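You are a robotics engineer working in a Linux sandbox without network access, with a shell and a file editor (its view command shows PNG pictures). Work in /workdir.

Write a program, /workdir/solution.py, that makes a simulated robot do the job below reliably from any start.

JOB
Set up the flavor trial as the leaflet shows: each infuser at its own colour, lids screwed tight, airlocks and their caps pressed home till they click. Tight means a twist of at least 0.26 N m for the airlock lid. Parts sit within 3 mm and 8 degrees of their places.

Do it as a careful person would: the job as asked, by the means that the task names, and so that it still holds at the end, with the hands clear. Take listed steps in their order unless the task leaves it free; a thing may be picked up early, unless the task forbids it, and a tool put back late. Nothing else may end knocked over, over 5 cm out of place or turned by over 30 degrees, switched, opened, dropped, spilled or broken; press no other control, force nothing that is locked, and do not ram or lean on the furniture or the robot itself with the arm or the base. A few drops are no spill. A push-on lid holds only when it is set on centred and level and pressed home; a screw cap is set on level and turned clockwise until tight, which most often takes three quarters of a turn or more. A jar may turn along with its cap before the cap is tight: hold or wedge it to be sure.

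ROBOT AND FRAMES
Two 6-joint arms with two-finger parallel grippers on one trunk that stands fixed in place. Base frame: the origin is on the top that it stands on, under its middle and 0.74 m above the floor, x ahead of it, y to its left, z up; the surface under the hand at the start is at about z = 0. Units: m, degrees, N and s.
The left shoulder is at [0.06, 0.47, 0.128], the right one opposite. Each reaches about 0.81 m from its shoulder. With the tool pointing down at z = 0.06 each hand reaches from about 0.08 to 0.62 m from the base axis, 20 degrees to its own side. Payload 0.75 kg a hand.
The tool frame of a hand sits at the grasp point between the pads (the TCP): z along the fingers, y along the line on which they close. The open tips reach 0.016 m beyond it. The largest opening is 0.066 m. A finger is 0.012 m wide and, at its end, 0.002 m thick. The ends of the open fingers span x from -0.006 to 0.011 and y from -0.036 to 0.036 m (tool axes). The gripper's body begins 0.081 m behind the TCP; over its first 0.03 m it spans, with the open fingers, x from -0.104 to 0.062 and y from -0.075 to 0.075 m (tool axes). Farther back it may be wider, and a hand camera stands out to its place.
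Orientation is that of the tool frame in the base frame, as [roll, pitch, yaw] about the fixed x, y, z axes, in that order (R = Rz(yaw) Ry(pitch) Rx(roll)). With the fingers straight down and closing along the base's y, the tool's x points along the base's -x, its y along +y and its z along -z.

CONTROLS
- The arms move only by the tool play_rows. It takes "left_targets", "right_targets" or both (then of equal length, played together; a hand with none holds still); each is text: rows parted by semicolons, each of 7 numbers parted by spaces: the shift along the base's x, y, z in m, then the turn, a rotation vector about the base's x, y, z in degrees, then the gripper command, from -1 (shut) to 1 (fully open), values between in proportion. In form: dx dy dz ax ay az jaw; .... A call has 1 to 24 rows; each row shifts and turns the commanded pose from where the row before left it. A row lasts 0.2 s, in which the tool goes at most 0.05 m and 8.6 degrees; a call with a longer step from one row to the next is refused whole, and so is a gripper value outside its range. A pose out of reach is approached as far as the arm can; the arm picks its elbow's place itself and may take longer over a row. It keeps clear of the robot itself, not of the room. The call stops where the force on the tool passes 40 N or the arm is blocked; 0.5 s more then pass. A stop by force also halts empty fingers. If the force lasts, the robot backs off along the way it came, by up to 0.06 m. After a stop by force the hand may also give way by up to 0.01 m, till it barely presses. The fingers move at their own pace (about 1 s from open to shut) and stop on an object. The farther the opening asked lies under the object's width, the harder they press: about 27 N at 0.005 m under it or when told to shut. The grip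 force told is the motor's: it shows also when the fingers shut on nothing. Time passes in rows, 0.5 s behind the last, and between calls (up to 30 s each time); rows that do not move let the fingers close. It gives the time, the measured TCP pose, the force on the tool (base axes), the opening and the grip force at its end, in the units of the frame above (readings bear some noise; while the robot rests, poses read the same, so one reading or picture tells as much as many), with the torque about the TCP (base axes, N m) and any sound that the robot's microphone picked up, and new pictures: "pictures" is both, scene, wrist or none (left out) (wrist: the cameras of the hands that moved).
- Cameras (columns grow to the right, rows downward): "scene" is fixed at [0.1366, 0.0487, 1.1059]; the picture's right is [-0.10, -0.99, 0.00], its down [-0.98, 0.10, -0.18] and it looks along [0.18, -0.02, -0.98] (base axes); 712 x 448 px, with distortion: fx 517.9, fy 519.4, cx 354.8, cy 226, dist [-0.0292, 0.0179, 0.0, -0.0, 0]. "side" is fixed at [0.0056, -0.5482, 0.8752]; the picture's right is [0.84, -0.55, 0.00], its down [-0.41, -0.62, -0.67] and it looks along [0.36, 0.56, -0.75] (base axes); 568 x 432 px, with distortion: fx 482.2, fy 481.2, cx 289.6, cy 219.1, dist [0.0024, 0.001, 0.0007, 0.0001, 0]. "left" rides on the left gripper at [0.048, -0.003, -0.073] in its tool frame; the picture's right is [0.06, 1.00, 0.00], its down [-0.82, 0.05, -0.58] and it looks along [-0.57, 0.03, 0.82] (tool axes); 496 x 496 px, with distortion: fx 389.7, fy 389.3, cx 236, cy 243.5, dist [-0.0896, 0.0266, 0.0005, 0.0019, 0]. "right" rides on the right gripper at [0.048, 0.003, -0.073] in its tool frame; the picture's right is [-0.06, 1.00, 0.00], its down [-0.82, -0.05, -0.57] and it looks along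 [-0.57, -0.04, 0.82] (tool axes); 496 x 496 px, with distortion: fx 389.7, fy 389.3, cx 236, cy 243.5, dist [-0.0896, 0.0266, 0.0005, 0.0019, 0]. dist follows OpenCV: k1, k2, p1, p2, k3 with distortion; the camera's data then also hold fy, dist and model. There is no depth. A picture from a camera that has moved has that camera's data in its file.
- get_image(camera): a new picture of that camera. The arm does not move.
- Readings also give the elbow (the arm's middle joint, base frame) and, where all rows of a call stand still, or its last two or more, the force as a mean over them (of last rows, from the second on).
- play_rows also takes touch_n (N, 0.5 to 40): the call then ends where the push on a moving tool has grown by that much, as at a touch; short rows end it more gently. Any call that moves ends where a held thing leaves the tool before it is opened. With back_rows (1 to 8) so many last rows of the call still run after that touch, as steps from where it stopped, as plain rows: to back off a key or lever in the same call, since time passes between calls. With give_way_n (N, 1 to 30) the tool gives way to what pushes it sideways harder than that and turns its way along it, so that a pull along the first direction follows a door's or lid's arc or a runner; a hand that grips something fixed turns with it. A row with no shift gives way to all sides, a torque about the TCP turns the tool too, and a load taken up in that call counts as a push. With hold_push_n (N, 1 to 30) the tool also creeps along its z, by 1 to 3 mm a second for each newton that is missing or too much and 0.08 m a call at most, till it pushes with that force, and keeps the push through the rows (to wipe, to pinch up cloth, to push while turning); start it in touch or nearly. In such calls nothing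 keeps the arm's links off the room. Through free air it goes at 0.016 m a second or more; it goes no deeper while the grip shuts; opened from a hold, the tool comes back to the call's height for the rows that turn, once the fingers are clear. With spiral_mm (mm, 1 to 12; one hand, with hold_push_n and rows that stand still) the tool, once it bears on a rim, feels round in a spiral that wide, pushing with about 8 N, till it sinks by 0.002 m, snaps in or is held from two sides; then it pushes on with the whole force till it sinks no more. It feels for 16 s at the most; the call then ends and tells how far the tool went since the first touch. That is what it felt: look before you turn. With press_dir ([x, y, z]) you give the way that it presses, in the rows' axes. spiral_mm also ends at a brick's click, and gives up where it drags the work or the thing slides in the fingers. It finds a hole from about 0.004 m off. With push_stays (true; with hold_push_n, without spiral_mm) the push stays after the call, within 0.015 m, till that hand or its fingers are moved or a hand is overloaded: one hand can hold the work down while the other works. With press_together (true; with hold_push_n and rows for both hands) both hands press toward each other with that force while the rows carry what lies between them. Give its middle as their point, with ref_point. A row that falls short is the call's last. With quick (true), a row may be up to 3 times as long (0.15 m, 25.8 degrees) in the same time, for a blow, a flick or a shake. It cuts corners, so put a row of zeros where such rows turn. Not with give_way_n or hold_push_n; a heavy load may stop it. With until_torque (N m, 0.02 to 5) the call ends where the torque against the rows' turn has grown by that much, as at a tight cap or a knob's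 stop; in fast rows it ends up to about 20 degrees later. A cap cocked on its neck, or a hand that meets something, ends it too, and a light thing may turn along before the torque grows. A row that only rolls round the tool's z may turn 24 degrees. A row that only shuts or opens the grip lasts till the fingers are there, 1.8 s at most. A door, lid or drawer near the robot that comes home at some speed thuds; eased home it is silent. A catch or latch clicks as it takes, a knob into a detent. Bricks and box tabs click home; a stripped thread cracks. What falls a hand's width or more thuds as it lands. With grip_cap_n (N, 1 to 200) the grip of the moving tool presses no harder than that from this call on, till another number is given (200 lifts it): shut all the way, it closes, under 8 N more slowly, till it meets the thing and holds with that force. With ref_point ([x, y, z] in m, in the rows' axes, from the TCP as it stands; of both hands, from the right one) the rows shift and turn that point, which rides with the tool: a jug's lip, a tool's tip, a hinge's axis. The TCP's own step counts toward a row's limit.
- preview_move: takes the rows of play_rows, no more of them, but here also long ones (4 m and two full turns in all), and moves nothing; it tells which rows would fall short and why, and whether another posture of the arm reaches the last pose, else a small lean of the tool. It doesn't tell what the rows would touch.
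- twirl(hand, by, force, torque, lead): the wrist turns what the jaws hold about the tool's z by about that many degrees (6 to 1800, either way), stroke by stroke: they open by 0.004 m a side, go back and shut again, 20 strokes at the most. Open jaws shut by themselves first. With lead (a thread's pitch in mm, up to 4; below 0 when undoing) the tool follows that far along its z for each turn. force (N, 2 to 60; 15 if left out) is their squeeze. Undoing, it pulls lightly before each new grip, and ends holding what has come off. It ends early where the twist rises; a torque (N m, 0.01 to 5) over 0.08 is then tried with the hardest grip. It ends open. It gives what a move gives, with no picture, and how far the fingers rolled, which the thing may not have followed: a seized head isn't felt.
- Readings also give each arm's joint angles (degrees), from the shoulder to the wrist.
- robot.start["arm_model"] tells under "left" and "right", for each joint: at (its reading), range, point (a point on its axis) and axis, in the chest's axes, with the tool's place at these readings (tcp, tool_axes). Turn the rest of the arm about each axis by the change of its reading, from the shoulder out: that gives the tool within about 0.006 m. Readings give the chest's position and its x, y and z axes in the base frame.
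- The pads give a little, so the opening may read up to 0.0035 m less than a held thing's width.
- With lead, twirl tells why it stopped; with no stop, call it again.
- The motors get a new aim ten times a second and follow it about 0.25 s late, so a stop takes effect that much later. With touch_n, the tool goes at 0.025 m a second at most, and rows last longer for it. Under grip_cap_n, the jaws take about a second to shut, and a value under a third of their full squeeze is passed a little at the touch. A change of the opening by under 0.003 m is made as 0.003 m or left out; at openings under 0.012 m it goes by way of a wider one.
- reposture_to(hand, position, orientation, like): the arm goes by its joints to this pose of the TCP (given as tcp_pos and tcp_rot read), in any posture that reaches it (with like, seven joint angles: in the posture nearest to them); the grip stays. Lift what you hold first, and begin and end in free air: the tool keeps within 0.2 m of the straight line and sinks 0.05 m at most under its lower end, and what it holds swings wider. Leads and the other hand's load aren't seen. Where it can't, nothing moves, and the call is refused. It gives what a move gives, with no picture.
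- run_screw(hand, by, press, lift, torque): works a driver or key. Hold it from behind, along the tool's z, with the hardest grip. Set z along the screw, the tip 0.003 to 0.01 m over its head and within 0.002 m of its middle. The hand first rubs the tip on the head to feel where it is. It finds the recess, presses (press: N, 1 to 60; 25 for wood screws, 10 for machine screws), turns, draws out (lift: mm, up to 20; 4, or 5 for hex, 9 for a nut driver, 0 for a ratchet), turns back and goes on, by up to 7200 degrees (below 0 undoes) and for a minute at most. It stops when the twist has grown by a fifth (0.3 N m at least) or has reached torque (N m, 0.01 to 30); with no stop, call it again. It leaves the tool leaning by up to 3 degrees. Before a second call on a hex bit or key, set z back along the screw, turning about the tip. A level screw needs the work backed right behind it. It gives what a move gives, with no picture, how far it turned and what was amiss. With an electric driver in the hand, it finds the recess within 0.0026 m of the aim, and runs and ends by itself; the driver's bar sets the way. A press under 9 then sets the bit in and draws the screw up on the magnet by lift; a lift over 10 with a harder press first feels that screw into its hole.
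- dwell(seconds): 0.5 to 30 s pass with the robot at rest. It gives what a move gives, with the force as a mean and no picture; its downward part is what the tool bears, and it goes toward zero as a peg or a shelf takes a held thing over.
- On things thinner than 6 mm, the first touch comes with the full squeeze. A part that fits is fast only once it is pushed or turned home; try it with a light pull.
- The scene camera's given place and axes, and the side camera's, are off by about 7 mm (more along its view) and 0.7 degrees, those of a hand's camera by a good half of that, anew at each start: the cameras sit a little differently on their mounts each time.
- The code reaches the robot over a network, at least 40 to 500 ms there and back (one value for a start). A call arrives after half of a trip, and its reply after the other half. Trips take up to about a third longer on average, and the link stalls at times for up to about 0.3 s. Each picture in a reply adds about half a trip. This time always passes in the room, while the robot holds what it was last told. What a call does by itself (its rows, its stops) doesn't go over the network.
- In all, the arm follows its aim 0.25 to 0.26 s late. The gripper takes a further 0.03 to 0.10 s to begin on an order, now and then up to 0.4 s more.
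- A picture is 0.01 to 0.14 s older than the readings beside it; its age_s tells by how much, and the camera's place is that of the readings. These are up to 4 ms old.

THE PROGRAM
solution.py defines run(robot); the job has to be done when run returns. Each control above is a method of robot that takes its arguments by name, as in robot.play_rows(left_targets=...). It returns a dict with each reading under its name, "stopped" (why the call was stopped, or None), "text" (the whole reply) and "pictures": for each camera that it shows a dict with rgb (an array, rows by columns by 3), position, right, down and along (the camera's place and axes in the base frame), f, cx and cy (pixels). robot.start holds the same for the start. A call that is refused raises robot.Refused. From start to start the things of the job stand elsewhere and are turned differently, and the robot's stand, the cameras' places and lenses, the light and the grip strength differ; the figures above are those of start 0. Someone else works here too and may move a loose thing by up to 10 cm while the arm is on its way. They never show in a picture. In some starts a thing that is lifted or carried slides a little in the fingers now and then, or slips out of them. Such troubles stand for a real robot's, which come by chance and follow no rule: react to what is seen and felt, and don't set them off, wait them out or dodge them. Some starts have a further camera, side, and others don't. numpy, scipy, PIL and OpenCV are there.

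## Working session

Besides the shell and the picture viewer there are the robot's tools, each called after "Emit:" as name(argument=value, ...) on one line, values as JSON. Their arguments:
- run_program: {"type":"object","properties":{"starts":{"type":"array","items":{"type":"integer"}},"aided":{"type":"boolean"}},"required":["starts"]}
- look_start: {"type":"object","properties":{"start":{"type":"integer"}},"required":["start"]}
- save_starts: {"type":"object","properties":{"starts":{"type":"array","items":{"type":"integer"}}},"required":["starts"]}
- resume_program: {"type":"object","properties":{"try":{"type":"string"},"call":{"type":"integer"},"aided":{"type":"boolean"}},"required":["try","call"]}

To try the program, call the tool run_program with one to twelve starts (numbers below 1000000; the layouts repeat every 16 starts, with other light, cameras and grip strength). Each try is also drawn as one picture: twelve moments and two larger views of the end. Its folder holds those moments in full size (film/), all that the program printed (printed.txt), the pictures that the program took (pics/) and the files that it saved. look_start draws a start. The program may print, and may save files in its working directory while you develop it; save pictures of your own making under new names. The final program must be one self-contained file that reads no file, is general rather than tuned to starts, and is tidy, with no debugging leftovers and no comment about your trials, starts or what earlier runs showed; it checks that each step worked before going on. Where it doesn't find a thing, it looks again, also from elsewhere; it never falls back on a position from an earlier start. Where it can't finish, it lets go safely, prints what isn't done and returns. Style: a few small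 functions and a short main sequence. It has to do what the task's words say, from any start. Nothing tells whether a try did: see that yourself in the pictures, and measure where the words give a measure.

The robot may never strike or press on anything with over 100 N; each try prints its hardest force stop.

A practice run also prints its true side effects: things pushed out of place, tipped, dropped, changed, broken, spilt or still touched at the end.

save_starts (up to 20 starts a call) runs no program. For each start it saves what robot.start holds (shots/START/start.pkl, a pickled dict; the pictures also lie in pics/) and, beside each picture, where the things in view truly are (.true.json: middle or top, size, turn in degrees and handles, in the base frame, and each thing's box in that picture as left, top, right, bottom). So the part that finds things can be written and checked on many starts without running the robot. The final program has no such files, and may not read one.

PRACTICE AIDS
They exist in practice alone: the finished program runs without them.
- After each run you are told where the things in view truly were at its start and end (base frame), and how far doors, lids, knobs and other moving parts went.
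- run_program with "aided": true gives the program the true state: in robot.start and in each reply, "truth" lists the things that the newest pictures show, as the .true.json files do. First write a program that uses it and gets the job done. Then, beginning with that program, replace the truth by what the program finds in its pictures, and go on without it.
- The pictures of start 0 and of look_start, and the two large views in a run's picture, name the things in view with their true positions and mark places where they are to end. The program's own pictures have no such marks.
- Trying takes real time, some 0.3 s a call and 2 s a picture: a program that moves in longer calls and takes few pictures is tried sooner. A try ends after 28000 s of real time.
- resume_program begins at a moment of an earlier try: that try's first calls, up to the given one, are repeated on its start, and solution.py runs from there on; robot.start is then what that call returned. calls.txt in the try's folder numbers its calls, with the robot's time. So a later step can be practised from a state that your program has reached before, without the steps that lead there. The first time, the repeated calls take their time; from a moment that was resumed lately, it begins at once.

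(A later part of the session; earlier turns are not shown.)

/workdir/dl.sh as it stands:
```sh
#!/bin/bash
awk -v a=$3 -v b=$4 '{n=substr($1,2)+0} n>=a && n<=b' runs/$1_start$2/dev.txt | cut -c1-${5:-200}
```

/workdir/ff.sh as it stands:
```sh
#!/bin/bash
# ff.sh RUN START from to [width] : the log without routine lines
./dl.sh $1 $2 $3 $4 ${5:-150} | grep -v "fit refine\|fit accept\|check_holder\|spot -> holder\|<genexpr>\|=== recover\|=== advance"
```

```bash
cd /workdir && ./ff.sh 055 199 60 200 210 | grep -v "spot ->" | head -40; ./ff.sh 055 199 266 312 180 | head -30
```

```text
[62]   fit inspect body 0.56/1.00 moved [-0.1 -0.1  0.1] tilt 52.0 | err [ -0.5  -2.3 -10.2] tilt 54
[68]   fit inspect body 0.57/1.00 moved [-0.  0. -0.] tilt 89.9
[71]   fit inspect body 0.51/1.00 moved [-0.  -0.2 -0.6] tilt 90.1 | err [ 2.2 -4.2 -1.2] tilt 90
[71] pick_up airlock body right slot None tilt -42 head 1 open 51 cost 7.9 turn False at [417.5 -31.3  15.8]
[78]   fit examine body 0.59/1.00 moved [-1.8 -3.2  8. ] tilt 52.2 | err [-2.3 -5.5 -2.2] tilt 54
[82]   fit examine body 0.66/1.00 moved [ 0.3 -0.3  2.4] tilt 54.3 | err [-2.  -5.8  0.2] tilt 54
[82]   fit examine body 0.47/1.00 moved [-0.5  0.   0.8] tilt 126.3 | err [-22.9  -6.1  15.6] tilt 54
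[83] reach_in -> [ 1.4  1.4 -0.1] F [0.8 0.5 3.7] Mz 0.01 w 51.0 g 0
[84] pick_up -> airlock body right slot None tilt -44 head 1 open 51 cost 7.2 turn False at [416.  -34.8  26.2] F [1.7 3.2 3.1] Mz 0.07 w 34.2 g 18 grasp off [2.7 0.  5.5]
[84] set_down airlock body
[88]   fit see_held body 0.43/0.88 moved [-1.1  0.3 -0.3] tilt 89.8 | err [-2.5 -3.8  0.1] tilt 90
[94] pick_up jar left slot 1 tilt 0 head 40 open 66 cost 1.2 turn True at [ 72.  208.   47.8]
[102]   fit examine jar 0.55/1.00 moved [ 4.8  4.9 -0.3] tilt 0.2 | err [ 0.8 -0.1 -0.5] tilt 0
[107]   fit examine jar 0.58/1.00 moved [0.1 0.1 0.2] tilt 0.3 | err [ 0.8  0.  -0.4] tilt 0
[108] reach_in -> [-0.3  1.1  1.4] F [ 0.5 -2.4  3. ] Mz -0.07 w 66.0 g 0
[109] pick_up -> jar left slot 1 tilt 0 head 40 open 66 cost 0.3 turn True at [ 76.8 213.   47.6] F [0.2 1.4 5.5] Mz 0.07 w 50.8 g 18 grasp off [3.8 0.  2.8]
[112]   fit see_held jar 0.45/0.76 moved [ 0.3 -0.1  0.2] tilt 0.2 | err [-0.5 -2.7  1.4] tilt 1
[112]   fit see_place holder 0.72/0.19 moved [0.9 0.9 0.8] tilt 0.0 | err [-1.1 -4.   0.8] tilt 0
[126] lower -> None s(0.5,0.2,-2.4) s(0.3,0.6,0.5) 36(-0.2,1.1,-1.3|1) 32(0.0,0.6,0.1|2) 28(0.1,0.1,1.8|2) 25(-0.2,0.7,1.5|1) 21(-0.1,0.2,2.6|2) 18(-0.6,1.1,1.2|2) 14(-0.5,0.8,2.2|2) 11(-0.6,0.6,2.4|2) 7(-0.4,0
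[127]   fit see_held jar 0.50/0.78 moved [ 0.4  0.4 -0.3] tilt 0.2 | err [-0.9 -2.2  0.5] tilt 0
[131]   fit check_seat jar 0.57/1.00 moved [-0.5 -0.1 -1.1] tilt 0.3 | err [-1.3 -3.  -0.5] tilt 0
[131]   fit check_seat jar 0.57/1.00 moved [-0.4 -0.1 -5.1] tilt 0.3 | err [-1.3 -2.9 -0.6] tilt 0
[131] pick_up jar left slot 0 tilt 0 head 40 open 66 cost 1.4 turn True at [224.  416.   47.8]
[135]   fit examine jar 0.56/1.00 moved [6.3 1.5 0.8] tilt 0.2 | err [ 3.3 -1.5  0.6] tilt 0
[140]   fit examine jar 0.55/1.00 moved [ 0.1 -0.  -0.3] tilt 0.3 | err [ 3.4 -1.5  0.2] tilt 0
[141] reach_in -> [0.2 0.4 0.8] F [ 0.2 -1.3  3.1] Mz 0.04 w 65.8 g 0
[142] pick_up -> jar left slot 0 tilt 0 head 40 open 66 cost 1.1 turn True at [230.4 417.5  48.2] F [-0.3  2.5  3.6] Mz -0.02 w 52.4 g 19 grasp off [2.6 0.  3.7]
[145]   fit see_held jar 0.44/0.81 moved [-0.7 -0.3 -0.5] tilt 1.4 | err [-0.6 -2.4  1. ] tilt 0
[145]   fit see_place holder 0.72/0.20 moved [ 0.5 -0.1  1.4] tilt 0.0 | err [-0.6 -3.1  1.4] tilt 0
[155] lower -> None s(1.5,-1.2,0.4) s(-0.6,-0.5,-1.2) s(0.7,-0.4,2.6) s(0.7,-0.6,2.1) 36(-0.2,0.2,0.6|2) 32(-0.3,-0.1,0.6|2) 28(-0.3,-0.4,1.3|5) 25(-1.7,-1.3,4.2|8) 21(-3.6,-2.3,6.0|12)
[156]   fit see_held jar 0.51/0.79 moved [1.5 1.1 1.4] tilt 5.0 | err [ 0.8 -2.1  1. ] tilt 5
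[158]   fit see_held jar 0.38/0.78 moved [-3.2 -2.5  0.4] tilt 1.8 | err [-4.3 -6.7  0.1] tilt 5
[167] lower -> None s(0.7,1.2,2.1) s(0.2,-2.7,0.2) s(-0.3,-0.4,-1.2) 36(-0.0,-0.8,-1.0|2) 32(-0.8,-0.2,-0.7|5) 28(-0.8,-1.0,2.2|8) 25(-5.4,-4.5,3.5|10) 21(-6.7,-5.7,6.1|13)
[168]   fit see_held jar 0.32/0.81 moved [ 3.7  3.1 -0.7] tilt 1.8 | err [-2.2 -4.5 -1.9] tilt 15
[170]   fit see_held jar 0.30/0.78 moved [-2.9 -2.6  2.1] tilt 7.5 | err [ -8.3 -10.6   0.8] tilt 16
[175] lower -> None s(0.3,-0.1,0.1) 36(0.3,-0.8,-0.2|1) 32(0.6,-1.2,1.4|7) 28(-1.0,-2.5,4.3|11)
[176]   fit see_held jar 0.27/0.83 moved [ 1.3  2.5 -2.2] tilt 0.1 | err [-7.6 -7.9 -3.2] tilt 26
[176]   fit see_held jar 0.48/0.78 moved [9.6 7.9 1.2] tilt 26.0 | err [ 0.7 -2.5  0.1] tilt 26
[178]   fit see_held jar 0.31/0.75 moved [-0.8 -0.7 -0.1] tilt 1.0 | err [ -9.9 -11.3  -1. ] tilt 26
[187] lower -> None s(1.9,0.4,1.2) s(0.7,-1.1,3.3) s(1.2,-0.4,1.9) s(-1.0,1.0,-0.9) 36(-0.0,-0.3,-0.2|2) 32(-0.3,-0.5,0.9|6) 28(-2.7,-3.3,2.9|10) 25(-4.2,-4.5,5.8|11)
[266]   fit see_held jar 0.48/0.86 moved [ 0.4  0.3 -2.3] tilt 3.3 | err [-10.8 -11.2  -6.9] tilt 25
[266] !!! MISHAP the jar does not go in
[266] set_down jar
[269]   fit see_held jar 0.35/0.86 moved [-0.2 -0.6  0. ] tilt 0.7 | err [-10.2  -9.5  -4.3] tilt 22
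[279] pick_up jar left slot 0 tilt 0 head 50 open 66 cost 1.4 turn True at [480.  154.   47.8]
[282]   fit examine jar 0.57/1.00 moved [ 0.6 -2.3  1.3] tilt 0.4 | err [ 0.6 -4.3  1.1] tilt 0
[287]   fit examine jar 0.55/1.00 moved [0.1 0.5 0.1] tilt 0.4 | err [ 0.7 -3.9  1.2] tilt 0
[288] reach_in -> [ 0.5 -1.2 -1.3] F [2.1 0.3 2.7] Mz -0.11 w 65.8 g 0
[289] pick_up -> jar left slot 0 tilt -0 head 50 open 66 cost 1.0 turn True at [480.7 152.1  49.2] F [-4.2  3.8  1.2] Mz -0.11 w 52.4 g 20 grasp off [1.9 0.  3.2]
[292]   fit see_held jar 0.45/0.81 moved [-0.6 -0.9 -0.7] tilt 1.3 | err [-0.9 -2.5  0.7] tilt 1
[292]   fit see_place holder 0.76/0.19 moved [0.4 0.2 1.5] tilt 0.0 | err [-0.3 -3.9  1.5] tilt 0
[306] lower -> None s(-0.3,0.6,-0.4) s(0.9,-0.2,2.0) s(-0.2,1.2,-1.4) 36(-1.1,1.6,-2.5|0) 32(-1.0,1.0,-0.6|2) 28(-1.0,0.2,-0.0|4) 25(-1.8,-0.5,-0.5|3) 21(-1.7,-0.2,0.2|3) 18(-2.1,-
[307]   fit see_held jar 0.48/0.81 moved [ 0.9  0.6 -0.4] tilt 0.7 | err [-0.2 -2.1 -0. ] tilt 2
[311]   fit check_seat jar 0.55/1.00 moved [-0.1  0.1 -1.1] tilt 0.6 | err [-0.  -3.4  0.1] tilt 0
[311]   fit check_seat jar 0.55/1.00 moved [-0.1  0.2 -5.1] tilt 0.6 | err [-0.1 -3.4  0.1] tilt 0
[311] pick_up jar right slot 2 tilt -12 head -80 open 66 cost 2.5 turn True at [160.  120.   42.8]
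```

```bash
cd /workdir && ls && wc -l src/*.py && cat build.sh && cat dev/cfg.json && cat src/00_head.py src/10_arm.py
```

```text
__pycache__
build.sh
cl.sh
dev
dl.sh
ff.sh
jc.py
mo.py
mont.py
old
ov.py
pics
pm.py
runs
shots
solution.py
src
start0
v
  101 src/00_head.py
  192 src/10_arm.py
   42 src/15_shapes.py
  117 src/17_parts.py
  117 src/20_sight.py
  103 src/30_survey.py
  222 src/33_bench.py
   70 src/35_calib.py
  129 src/45_plan.py
  310 src/50_skills.py
   88 src/90_main.py
 1491 total
#!/bin/bash
# usage: build.sh [dev files...]  -> solution.py
cd /workdir; cat src/*.py "$@" > solution.py; python3 -m py_compile solution.py && wc -l solution.py
{"mishaps":14}
"""Sets up the flavor trial in the leaflet's order: jars, infusers, lids, airlock bodies, bells, caps, thermometer.

Poses are 4 x 4 matrices, lengths metres, angles radians. A part's own frame has its origin in the middle of its foot
and z up its axis.
"""
import re
from contextlib import suppress
from copy import copy
from dataclasses import dataclass, replace
from itertools import permutations, product

import cv2
import numpy as np
from numpy.linalg import inv
from scipy.optimize import least_squares
from scipy.spatial import cKDTree
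from scipy.spatial.transform import Rotation

MM, DEG = 0.001, np.pi / 180
UP = np.array([0.0, 0.0, 1.0])


class Mishap(Exception):
    """A step did not work out."""


class Slip(Mishap):
    """A part is no longer between the fingers."""


# ---------------------------------------------------------------- geometry

def norm(v):
    return np.linalg.norm(v, axis=-1)


def unit(v):
    return v / np.maximum(norm(v), 1e-12)[..., None]


def shift(x=0.0, y=0.0, z=0.0):
    return np.array([[1, 0, 0, x], [0, 1, 0, y], [0, 0, 1, z], [0, 0, 0, 1.0]])


def pitch(a):
    c, s = np.cos(a), np.sin(a)
    return np.array([[c, 0, s, 0], [0, 1, 0, 0], [-s, 0, c, 0], [0, 0, 0, 1]])


def spin(a):
    c, s = np.cos(a), np.sin(a)
    return np.array([[c, -s, 0, 0], [s, c, 0, 0], [0, 0, 1, 0], [0, 0, 0, 1]])


def motion(twist, pivot=np.zeros(3)):
    """The pose (or poses) that a shift and a rotation vector about the pivot lead to."""
    pose = np.zeros(twist.shape[:-1] + (4, 4))
    pose[..., :3, :3] = turn = Rotation.from_rotvec(twist[..., 3:]).as_matrix()
    pose[..., :3, 3] = twist[..., :3] + pivot - turn @ pivot
    pose[..., 3, 3] = 1
    return pose


def twist_of(pose):
    return np.r_[pose[:3, 3], Rotation.from_matrix(pose[:3, :3]).as_rotvec()]


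def apply(pose, points):
    return np.asarray(points) @ pose[..., :3, :3].swapaxes(-1, -2) + (pose[..., None, :3, 3] if pose.ndim > 2 else pose[:3, 3])


def bearing(v):
    return np.arctan2(v[..., 1], v[..., 0])


def apart(a, b):
    """The level distance between two poses."""
    return norm(a[:2, 3] - b[:2, 3])


def on_table(pose):
    return shift(*pose[:2, 3]) @ spin(bearing(pose[:3, 0]))


def askew(pose):
    return pose[2, 2] < np.cos(9 * DEG)


def angle_between(a, b):
    return np.arccos(np.clip((np.sum(a[:3, :3] * b[:3, :3]) - 1) / 2, -1, 1))


def excess(value, easy, step):
    return (np.maximum(value - easy, 0) / step)**2


def spread(*values):
    """Six uncertainties given in mm and degrees."""
    return np.array(values) * np.repeat([MM, DEG], 3)


# ---------------------------------------------------------------- arms

ELBOW, FOREARM, HAND = np.array([0.0595, 0.0, 0.3]), 0.3, 0.2
LOWEST, HIGHEST = DEG * np.array([[-172, -100, 5, -172, -102, -172], [172, 68, 170, 172, 122, 172]])
FRICTION_BAND = DEG * np.array([0.3, 0.55, 0.5, 0.14, 0.1, 0.2])
STIFFNESS = np.array([200, 230, 240, 80, 80, 80])
WIDEST, PAD = 0.066, 0.003
CAMERA = shift(0.048, 0, -0.073) @ pitch(-35 * DEG)


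def box(x0, x1, y, z0, z1):
    """Balls (x, y, z, radius) that fill a box."""
    return [(*p, 0.005) for p in product(*(np.linspace(a, b, int((b - a) / 0.024) + 2) for a, b in ((x0, x1), (-y, y), (z0, z1))))]


BULK = np.array(box(-0.027, 0.027, 0.075, -0.11, -0.06) + box(0.03, 0.062, 0.02, -0.1, -0.066) + box(-0.12, -0.03, 0.03, -0.13, -0.081)
                + [(0, 0, z, 0.045) for z in (-0.14, -0.18, -0.22)])
FINGER = np.array([(x, y, z, 0) for z in np.linspace(0.015, -0.057, 10) for y in (0, 0.0086 - 0.44 * z) for x in
                   np.linspace(np.interp(z, [-0.057, 0.015], [-0.03, -0.0025]), np.interp(z, [-0.055, -0.04, 0.015], [0.028, 0.017, 0.008]), 3)])


def finger_outlines(opening):
    """The corners of what each finger hides from the hand's camera, in the tool frame."""
    corners = np.array([(-0.003, 0, 0.015), (0.009, 0, 0.015), (-0.014, 0, -0.05), (0.022, 0.014, -0.04), (0, 0.06, -0.04)]) + [0, opening / 2, 0]
    return np.array([corners, corners * [1, -1, 1]])


def leaning(heading, tilt=0.0):
    """The tool pointing down, leant by tilt toward the heading, which is also the way that its camera looks."""
    return spin(heading) @ pitch(np.pi - tilt)


class Arm:
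    """One arm. Its joint readings are off by constant angles (offset), and so is the seat of its camera (mount)."""

    def __init__(self, robot, name):
        self.robot, self.name = robot, name
        self.sign = -1 if name == "left" else 1
        self.shoulder = np.add(robot.start["arm_model"][name]["point"][1], robot.start["chest position"])
        self.offset, self.slack, self.opening, self.bumps = np.zeros(6), np.zeros(6), WIDEST, []
        self.held, self.grasp, self.parked, self.clicked = None, None, False, False
        self.read(robot.start)
        self.aim, self.command = self.q, self.pose
        self.mount = inv(self.pose) @ View(robot.start["pictures"][name]).pose

    def links(self, q):
        """The poses of elbow and tool."""
        s = self.sign
        elbow = shift(*self.shoulder) @ spin(s * q[0]) @ pitch(q[1]) @ shift(*ELBOW) @ pitch(q[2])
        return elbow, elbow @ shift(z=FOREARM) @ spin(s * q[3]) @ pitch(q[4]) @ spin(s * q[5]) @ shift(z=HAND)

    def forward(self, q):
        return self.links(q)[1]

    def span(self, pose):
        return norm(pose[:3, 3] - HAND * pose[:3, 2] - self.shoulder)

    def inverse(self, pose):
        s, upper, kink = self.sign, norm(ELBOW), np.arctan2(ELBOW[0], ELBOW[2])
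        wrist, span = pose[:3, 3] - HAND * pose[:3, 2] - self.shoulder, np.clip(self.span(pose), 0.05, 0.6057)
        lift = np.arctan2(norm(wrist[:2]), wrist[2]) - kink - np.arccos((upper**2 + span**2 - FOREARM**2) / (2 * upper * span))
        bend = np.pi + kink - np.arccos((upper**2 + FOREARM**2 - span**2) / (2 * upper * FOREARM))
        m = (spin(bearing(wrist)) @ pitch(lift + bend)).T @ pose
        return np.array([s * bearing(wrist), lift, bend, s * bearing(m[:, 2]), np.arccos(np.clip(m[2, 2], -1, 1)),
                         s * np.arctan2(m[2, 1], -m[2, 0])])

    def joints(self, pose):
        """The joint angles for a pose, as far as their ranges allow."""
        return self.inverse(pose).clip(LOWEST, HIGHEST)

    def strain(self, pose):
        """What it costs to work at a pose: nothing while the joints are far from their limits and the hand has met nothing there."""
        q, span = self.inverse(pose), self.span(pose)
        limits = np.maximum(LOWEST - q, q - HIGHEST)
        if span > 0.604 or limits.max() > 0 or q[4] < 12 * DEG:
            return np.inf
        bumps = sum(norm((bump - pose)[:3, 3]) < 0.03 and angle_between(bump, pose) < 25 * DEG for bump in self.bumps)
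        return (8 * bumps + excess(limits, -12 * DEG, 5 * DEG).sum() + excess(span, 0.565, 0.018) + excess(span, 0.594, 0.002)
                + excess(-span, -0.26, 0.03) + excess(-q[4], -30 * DEG, 10 * DEG) + excess(abs(q[3]), 20 * DEG, 70 * DEG))

    def balls(self, pose, opening, load=None):
        """Middles and radii of balls that stand for forearm and hand, and for a load given by its outline in the tool frame."""
        finger = FINGER + [0, opening / 2, 0, 0]
        balls = np.vstack([BULK, finger, finger * [1, -1, 1, 1], np.zeros((0, 4)) if load is None else np.c_[load, 0 * load[:, 0]]])
        forearm = np.linspace(self.links(self.inverse(pose))[0][:3, 3], pose[:3, 3] - HAND * pose[:3, 2], 7)
        return np.vstack([apply(pose, balls[:, :3]), forearm]), np.r_[balls[:, 3], [0.045] * 7]

    def raised(self, pose, level):
        """The pose lifted to a level, and drawn in toward the shoulder where it would be out of reach there."""
        pose = shift(z=max(level - pose[2, 3], 0)) @ pose
        wrist = pose[:3, 3] - HAND * pose[:3, 2] - self.shoulder
        return shift(*wrist[:2] * min(np.sqrt(0.597**2 - wrist[2]**2) / norm(wrist[:2]) - 1, 0)) @ pose

    def leaning_on(self, force):
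        """How far the joints have to be led beyond their place to bear on something with a force."""
        return np.array([(self.forward(self.q + e) - self.pose)[:3, 3] @ force for e in 1e-5 * np.eye(6)]) / 1e-5 / STIFFNESS

    def read(self, reply):
        self.reply = reply
        turn = Rotation.from_euler("xyz", reply[self.name + "_tcp_rot"], degrees=True).as_rotvec()
        self.q = self.inverse(motion(np.r_[reply[self.name + "_tcp_pos"], turn])) + self.offset
        self.pose = self.forward(self.q)
        self.width = reply[self.name + "_grip_width"]

    def play(self, path, band=FRICTION_BAND, **stops):
        """Leads the joints through the path, allowing for their friction. Gives the reason if the robot stopped short."""
        q, rows, lead = self.aim, [], self.inverse(self.command) - self.aim - self.slack
        for goal in path:
            self.slack += (np.sign(goal - q) * band - self.slack) * np.minimum(abs(goal - q) / (0.3 * DEG), 1)
            q, before, self.command = goal, self.command, self.forward((goal + self.slack + lead).clip(LOWEST - 2.5 * DEG, HIGHEST + 2.5 * DEG))
            step = np.r_[(self.command - before)[:3, 3], twist_of(self.command @ inv(before))[3:] / DEG]
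            n = int(max(norm(step[:3]) / 0.049, norm(step[3:]) / 8.5)) + 1
            rows += [" ".join(f"{v:.6f}" for v in [*step / n, 2 * self.opening / WIDEST - 1])] * n
        self.aim, self.parked = q, False
        for k in range(0, len(rows), 24):
            self.read(self.robot.play_rows(**{self.name + "_targets": ";".join(rows[k:k + 24])}, **stops))
            self.clicked |= bool(re.search("^heard.*(snap|click)", self.reply["text"], re.M))
            if self.reply["stopped"]:
                self.halt()
                return self.reply["stopped"]
        if norm((self.pose - self.forward(q))[:3, 3]) > 0.08 or angle_between(self.pose, self.forward(q)) > 15 * DEG:
            self.halt()
            self.anchor()
            return "fell short"

    def relax(self):
        """Stops pushing, and stays where it is."""
        self.play([self.q], band=0)

    def halt(self):
        self.aim, self.command, self.slack = self.q, self.forward(self.q - self.offset), np.zeros(6)

    def anchor(self):
        """Sends the arm to the pose that it was led to, so that the robot's commanded pose is known exactly."""
        turn = Rotation.from_matrix(self.command[:3, :3]).as_euler("xyz", degrees=True)
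        with suppress(self.robot.Refused):
            self.read(self.robot.reposture_to(hand=self.name, position=self.command[:3, 3].tolist(), orientation=turn.tolist(),
                                              like=self.reply[self.name + "_joint angles"]))
        self.aim = self.q

    def go(self, path):
        stopped = self.play(path)
        if stopped and "left the tool" in stopped:
            raise Slip(f"a part slipped out of the {self.name} hand")
        if stopped:
            self.bumps.append(self.forward(path[-1]))
            self.blocked()

    def blocked(self, why="the hand has met something"):
        """Gives a step up, and notes the pose as one to keep away from."""
        self.bumps.append(self.pose)
        raise Mishap(why)

    def line(self, pose, step=0.03, start=None):
        """The joint path that takes the tool straight to a pose."""
        start = self.forward(self.aim) if start is None else start
        way = twist_of(inv(start) @ pose)
        n = int(max(norm(way[:3]) / step, norm(way[3:]) / 0.12)) + 1
        return [self.joints(start @ motion(way * k / n)) for k in range(1, n + 1)]

    def swing(self, q, start=None):
        """The joint path that turns all joints evenly."""
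        start = self.aim if start is None else start
        n = int((abs(q - start) / [0.07, 0.07, 0.07, 0.12, 0.12, 0.13]).max()) + 1
        return [start + (q - start) * k / n for k in range(1, n + 1)]

    def settle(self, pose, within=0.7 * MM, tries=4):
        """Corrects what the soft joints leave, coming in from the side from which the tool will go on down."""
        goal = self.inverse(pose)
        back = goal - np.where(self.inverse(shift(z=-0.015) @ pose) - goal < -1e-3, -1, 1) * 0.35 * DEG
        for k in range(tries):
            self.aim = self.q if k < 2 else (self.q + goal) / 2
            self.go([back, back, (back + goal) / 2, goal])
            miss = norm((self.pose - pose)[:3, 3] * [1, 1, 0.4])
            if miss < within:
                break
            if k and miss > 0.006:
                self.blocked()

    def grip(self, opening, force=20):
        self.opening = min(opening, WIDEST)
        self.play([self.aim], grip_cap_n=force)

    def view(self, picture=None):
        """A picture of the hand's camera, with the fingers marked as hiding what lies behind them."""
        picture = picture or self.robot.get_image(camera=self.name)["pictures"][self.name]
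        view = View(picture, self.pose @ self.mount)
        for finger in finger_outlines(self.width):
            view.hide(finger, self.pose)
        return view
```

```bash
cd /workdir && cat src/50_skills.py
```

```text
# ---------------------------------------------------------------- taking and putting

def pick_up(bench, move):
    """Looks at the part from close by till the plan holds, closes on it and checks the grip. Gives the final plan."""
    part, kind = move.part, move.part.kind
    for replans in (2, 1, 0):
        if (arm := move.arm) is None:
            part.slot = part.pose = None
            raise Mishap(f"the {kind.name} is out of reach")
        arm.opening, seen = move.opening, part.middle()
        bench.travel(arm, move.take @ shift(z=-STANDOFF))
        if not bench.examine(arm.view(), part, 8):
            raise Mishap(f"the {kind.name} is not where it was")
        if replans:
            move, seen = plan(bench, part, move.slot), part.middle()
        if move.arm is arm and apart(arm.pose, move.take @ shift(z=-STANDOFF)) < 0.015 and angle_between(arm.pose, move.take) < 12 * DEG:
            break
    arm.opening, short = move.opening, shift(z=kind.hold + kind.depth - kind.height - 0.02)
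    line_up(arm, move.take @ short, 1.2 * MM)
    if not bench.examine(arm.view(), part, 3, either_way=True) or angle_between(part.pose, seen) > 12 * DEG:
        raise Mishap(f"the {kind.name} does not lie as it seemed")
    take = shift(*(part.middle() - seen)[:3, 3]) @ move.take
    if apart(take, move.take) > 0.003:
        line_up(arm, take @ short, 1.2 * MM)
    reach_in(arm, take)
    arm.grip(0)
    arm.held, arm.grasp, part.slot = part, squared(inv(part.pose) @ arm.pose), None
    check_grip(arm)
    return move


def line_up(arm, pose, within=0.7 * MM):
    """Brings the tool exactly to a pose close by."""
    arm.aim = arm.q
    arm.go(arm.line(shift(z=0.006) @ pose))
    arm.settle(pose, within)


def reach_in(arm, pose):
    """Brings the open fingers round a part."""
    arm.go(arm.line(pose, 0.01))
    if 0.003 < (inv(arm.pose) @ pose)[2, 3] < 0.008:
        arm.aim = arm.q
        arm.go(arm.line(pose, 0.01))
    if (inv(arm.pose) @ pose)[2, 3] > 0.004:
        arm.blocked()


def untwisted(grasp):
    """The same grasp with the round part turned about its axis so that the fingers close along its y."""
    return spin(np.pi / 2 - bearing(grasp[:3, 1])) @ grasp


def squared(grasp):
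    """The grasp that the pads make of it: they bring the part to their middle, with its axis across their line."""
    grasp = untwisted(grasp)
    return shift(grasp[0, 3], 0, grasp[2, 3]) @ pitch(np.arctan2(grasp[0, 2], grasp[2, 2]))


def holding(arm):
    return 1.4 * arm.held.kind.radius < arm.width < 2 * arm.held.kind.radius + 0.002


def check_grip(arm):
    if not holding(arm):
        raise Slip(f"the {arm.held.kind.name} is not between the fingers as it should be")


def see_held(arm, view):
    """Measures how the part lies in the fingers. Tells whether it is seen there."""
    def within(slide, swivel):
        return fit(view, kind.edges, arm.pose @ inv(grasp), spread(slide, 0.7, slide, 0.7, swivel, 0.01), apply(grasp, [PAD, 0, kind.depth]))

    part, kind, grasp = arm.held, IN_HAND.get(arm.held.kind, arm.held.kind), squared(arm.grasp)
    check_grip(arm)
    found = within(2, 7 if part.kind is BODY else 3)
    if found.match < kind.least and (slid := within(6, 9)).match > found.match + 0.05:
        found = slid
    seen = found.match > kind.least * (0.6 if kind.glass else 1)
    if seen:
        part.pose, arm.grasp = found.pose, untwisted(inv(found.pose) @ arm.pose)
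    return seen


def see_place(bench, view, kind, slot):
    """Measures where a part of this kind has to go: its pose when it is home, or None if that place is not seen."""
    seated = [part for part in bench.parts if part.slot is not None]
    at = np.array([*SLOTS[slot], HOLDER.height])
    found = fit(view.without(seated), HOLDER.edges, bench.holder.pose, spread(3, 3, 1.5, 0.2, 0.2, 0.7), at)
    place = shift(*apply(found.pose, [*SLOTS[slot], kind.seat]))
    if found.match < HOLDER.least or found.seen < 0.07:
        place = bench.place(kind, slot)
        if kind not in GOES_ON:
            return None
    else:
        bench.holder.pose = on_table(found.pose)
    if kind not in GOES_ON:
        return place
    base = next(part for part in bench.stack(slot) if part.kind is GOES_ON[kind])
    found = see_in_stack(view, base.kind, shift(z=base.kind.seat - kind.seat) @ place, 0.8)
    if found is None:
        return None
    base.pose = found.pose
    return shift(z=kind.seat - kind.entry) @ shift(*apply(found.pose, [0, 0, kind.entry - base.kind.seat]))


def see_in_stack(view, kind, pose, rise):
    """Fits a part of a stack, which may have rocked in its pocket. Gives None if it is not there."""
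    shape = IN_STACK.get(kind, kind)
    found = fit(view, shape.edges, pose, spread(1.5, 1.5, rise, 1.5, 1.5, 0.01), UP * (0.03 - kind.seat))
    if kind is BODY and fit(view, CUP.edges, found.pose, spread(0.3, 0.3, 1.2, 0.5, 0.5, 0.01), draws=300).match < CUP.least:
        return None
    return found if found.match > shape.least and found.seen > 0.2 else None


def put_in(bench, arm, slot):
    """Lines the held part up with its place by sight, lowers it into it and lets go."""
    part, kind = arm.held, arm.held.kind
    turn = plan_put(bench, arm, kind, squared(arm.grasp), slot, bench.solids(bench.stack(slot)))[1]
    if turn is None:
        raise Mishap(f"the {kind.name}'s place is out of reach")
    bench.travel(arm, bench.place(kind, slot) @ spin(turn) @ peek_pose(kind, arm.grasp))
    view = arm.view()
    if not see_held(arm, view):
        raise Mishap(f"the {kind.name} is not seen in the fingers")
    seat = see_place(bench, view.without([part], 5), kind, slot)
    if seat is None:
        arm.blocked(f"the {kind.name}'s place is not seen")
    with suppress(Slip):
        feel_in(arm, seat @ spin(turn))
    part.slot, part.pose = slot, seat
    let_go(arm)
    check_seat(arm.view(), part)
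    part.done = arm.clicked or kind not in FASTENINGS


def feel_in(arm, seat):
    """Lowers the held part till it is seen to be in. Where it meets a rim, it hops on along a spiral."""
    kind, first = arm.held.kind, arm.grasp
    for k in range(18):
        if angle_between(arm.grasp, first) > 20 * DEG:
            break
        aside, inside = (0.0005 + 0.009 * kind.hold) * k**0.6, kind.inside + 0.15 * MM * k
        grasp, seated = arm.grasp, seat @ shift(aside * np.cos(2.4 * k), aside * np.sin(2.4 * k)) @ arm.grasp
        lower(arm, seated, kind)
        if see_held(arm, arm.view()) and apply(inv(seat) @ arm.held.pose, ring(2 * kind.radius, kind.seat)[:, :3])[:, 2].max() < inside:
            return
        arm.aim, arm.grasp = arm.q, grasp
        arm.go(arm.line(shift(z=kind.entry + 0.009 - kind.seat) @ seated))
        see_held(arm, arm.view())
    arm.blocked(f"the {kind.name} does not go in")


def lower(arm, seated, kind):
    """Takes the held part down through the entry of its place in short steps, till it is there or rests on something."""
    def at(height):
        return shift(z=height - kind.seat) @ seated

    arm.clicked, height, free_lag = False, kind.entry + 0.005, np.inf
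    line_up(arm, at(height))
    while True:
        lag = (arm.pose - at(height))[2, 3]
        free_lag = np.clip(lag, 0, free_lag)
        if height + lag < kind.release + 0.001 or lag > free_lag + 0.004:
            return
        height -= 0.0035
        arm.go(arm.line(at(height), 0.003))


def let_go(arm):
    """Eases off, opens and draws back along the fingers."""
    part, arm.held = arm.held, None
    arm.relax()
    arm.grip(opening_for(part.kind))
    if part.kind is LID and part.slot is not None:
        come_off_lid(arm)
    arm.go(arm.line(arm.pose @ shift(z=-STANDOFF)))


def come_off_lid(arm):
    """A lid may cling to one of the open pads and would be lifted with it. Sliding the fingers down a little frees it."""
    aside = 0
    for _ in range(4):
        arm.go(arm.line(shift(z=-0.003) @ arm.forward(arm.aim) @ shift(y=aside / 2)))
        found = fit(arm.view(), LID.edges, shift(z=0.003) @ arm.pose @ inv(squared(arm.grasp)), spread(2, 2.5, 3, 2, 2, 0.01))
        aside = apply(inv(arm.pose) @ found.pose, UP * LID.hold)[1]
        if abs(aside) < 0.0033:
            break


def check_seat(view, part):
    """Makes sure that a part is in its place and stands straight there."""
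    kind, seat = part.kind, part.pose
    found = see_in_stack(view, kind, *((shift(z=0.003) @ seat, 3) if kind is LID else (seat, 1.2)))
    tipped = fit_tipped(view, CLOSE_UP.get(kind, kind), seat)
    if tipped.match > 0.15 + (found.match if found else kind.least) and (askew(tipped.pose) or not found):
        found = tipped
    if found is None:
        part.slot = part.pose = None
        raise Mishap(f"the {kind.name} did not stay in its place")
    part.pose = found.pose
    if askew(part.pose):
        raise Mishap(f"the {kind.name} sits askew")


def set_down(bench, arm):
    """Puts the held part on the table."""
    part, rest = arm.held, plan_stop(bench, arm)
    bench.travel(arm, shift(z=0.025) @ rest @ arm.grasp)
    see_held(arm, arm.view())
    line_up(arm, shift(z=0.01) @ rest @ arm.grasp, 0.002)
    arm.go(arm.line(shift(z=-0.001) @ rest @ arm.grasp, 0.004))
    part.pose, part.stops = rest, part.stops + 1
    let_go(arm)


def carry(bench, move):
    move = pick_up(bench, move)
    if move.direct:
        put_in(bench, move.arm, move.slot)
    else:
        set_down(bench, move.arm)


# ---------------------------------------------------------------- screwing and pressing

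TIGHT = 0.3    # N m beyond the friction of wrist and thread; the job asks for 0.26


def stand_over(bench, part, grasps, opening, roll=None):
    """Brings a hand over a part of a stack and looks at it. Gives the arm, the easiest grasp and the part's pose, taken as upright."""
    solids, place, options = bench.solids(bench.stack(part.slot)), bench.place(part.kind, part.slot), []
    for arm, grasp in product(bench.arms, grasps):
        cost, turn = best_turn(bench, arm, lambda t: [place @ spin(t) @ grasp], opening, solids)
        if turn is not None:
            options.append((cost + 10 * arm.span(place @ spin(turn) @ grasp) + 100 * (1 + grasp[2, 2]), turn, arm, grasp))
    if not options:
        raise Mishap(f"the {part.kind.name} is out of reach")
    _, turn, arm, grasp = min(options, key=lambda option: option[0])
    if roll is not None:
        turn += arm.sign * arm.inverse(place @ spin(turn) @ grasp)[5] - roll
    arm.opening = max(opening, 0.05)
    bench.travel(arm, arm.raised(place @ spin(turn) @ grasp, place[2, 3] + part.kind.height + 0.04))
    part.pose = place
    check_seat(arm.view(), part)
    return arm, grasp, shift(*apply(part.pose, UP * grasp[2, 3])) @ shift(z=-grasp[2, 3]) @ spin(turn)


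def screw_down(bench, lid):
    """Runs the lid down its thread in long strokes. To tighten it, the jar is leant till it wedges in its pocket."""
    running = []
    for finishing in (False, False, True, False, True):
        arm, grasp, pose = stand_over(bench, lid, [shift(z=0.018) @ leaning(0)], WIDEST, -155 * DEG)
        line_up(arm, shift(z=0.02) @ pose @ grasp, 1.2 * MM)
        reach_in(arm, pose @ grasp)
        arm.grip(0, 200 if finishing else 20)
        arm.held, arm.grasp = lid, grasp
        check_grip(arm)
        if finishing:
            lid.done = tighten(arm, pose, bench.holder.pose[:3, 1], np.median(running[:5])) > TIGHT
        else:
            running += [twist(arm, pose, 61 * DEG) for _ in range(5)]
        let_go(arm)
        if lid.done:
            return
    raise Mishap("the lid does not get tight")


def tighten(arm, centre, axis, friction):
    """Leans the stack about an axis, step by step, while turning its lid, and sets it upright again. Gives the largest twist."""
    most = 0
    for lean in np.arange(4.5, 9.1, 0.75) * DEG:
        most = max(most, twist(arm, centre, 7 * DEG, lean * axis) - friction)
        if most > 1.3 * TIGHT:
            break
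    twist(arm, centre, 7 * DEG)
    return most


def twist(arm, centre, angle, lean=np.zeros(3)):
    """Turns the held lid clockwise, bearing on it lightly, with its stack leant by a rotation vector. Gives the wrist's torque."""
    upright = shift(*centre[:2, 3], arm.pose[2, 3]) @ leaning(bearing(-arm.forward(arm.aim)[:3, 0]) - angle)
    q = arm.inverse(motion(np.r_[0, 0, 0, lean], np.r_[centre[:2, 3], 0.02]) @ upright) + arm.leaning_on(5 * -UP)
    arm.go([np.r_[q[:5], roll] for roll in np.linspace(arm.aim[5], q[5], int(angle / (6.5 * DEG)) + 2)[1:]])
    return -arm.pose[:3, 2] @ arm.reply[arm.name + "_moment"]


def press_home(bench, part):
    """Presses straight down, harder and harder, till the part snaps in. A body is pressed on the tube in its mouth."""
    opening, sunk = (0.0, 0.006) if part.kind is BODY else (0.012, 0)
    tips = [shift(z=part.kind.height - sunk) @ leaning(0, tilt * DEG) @ shift(-PAD, 0, -0.015) for tilt in (0, -8, 8)]
    arm, grasp, pose = stand_over(bench, part, tips, opening)
    arm.grip(opening)
    arm.clicked = False
    line_up(arm, shift(z=sunk + 0.005) @ pose @ grasp)
    arm.go(arm.line(shift(z=0.001) @ pose @ grasp, 0.004))
    for force in range(8, 50, 5):
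        rise = (arm.pose - pose @ grasp)[2, 3]
        if rise < -0.006 or arm.play([arm.inverse(shift(z=rise) @ pose @ grasp) + arm.leaning_on(force * -UP)] * 2) or arm.clicked:
            break
    part.done = arm.clicked
    arm.relax()
    arm.go(arm.line(shift(z=sunk + 0.02) @ arm.pose))
    if not part.done:
        raise Mishap(f"the {part.kind.name} did not click")


FASTENINGS = {LID: screw_down, BODY: press_home, CAP: press_home}
```

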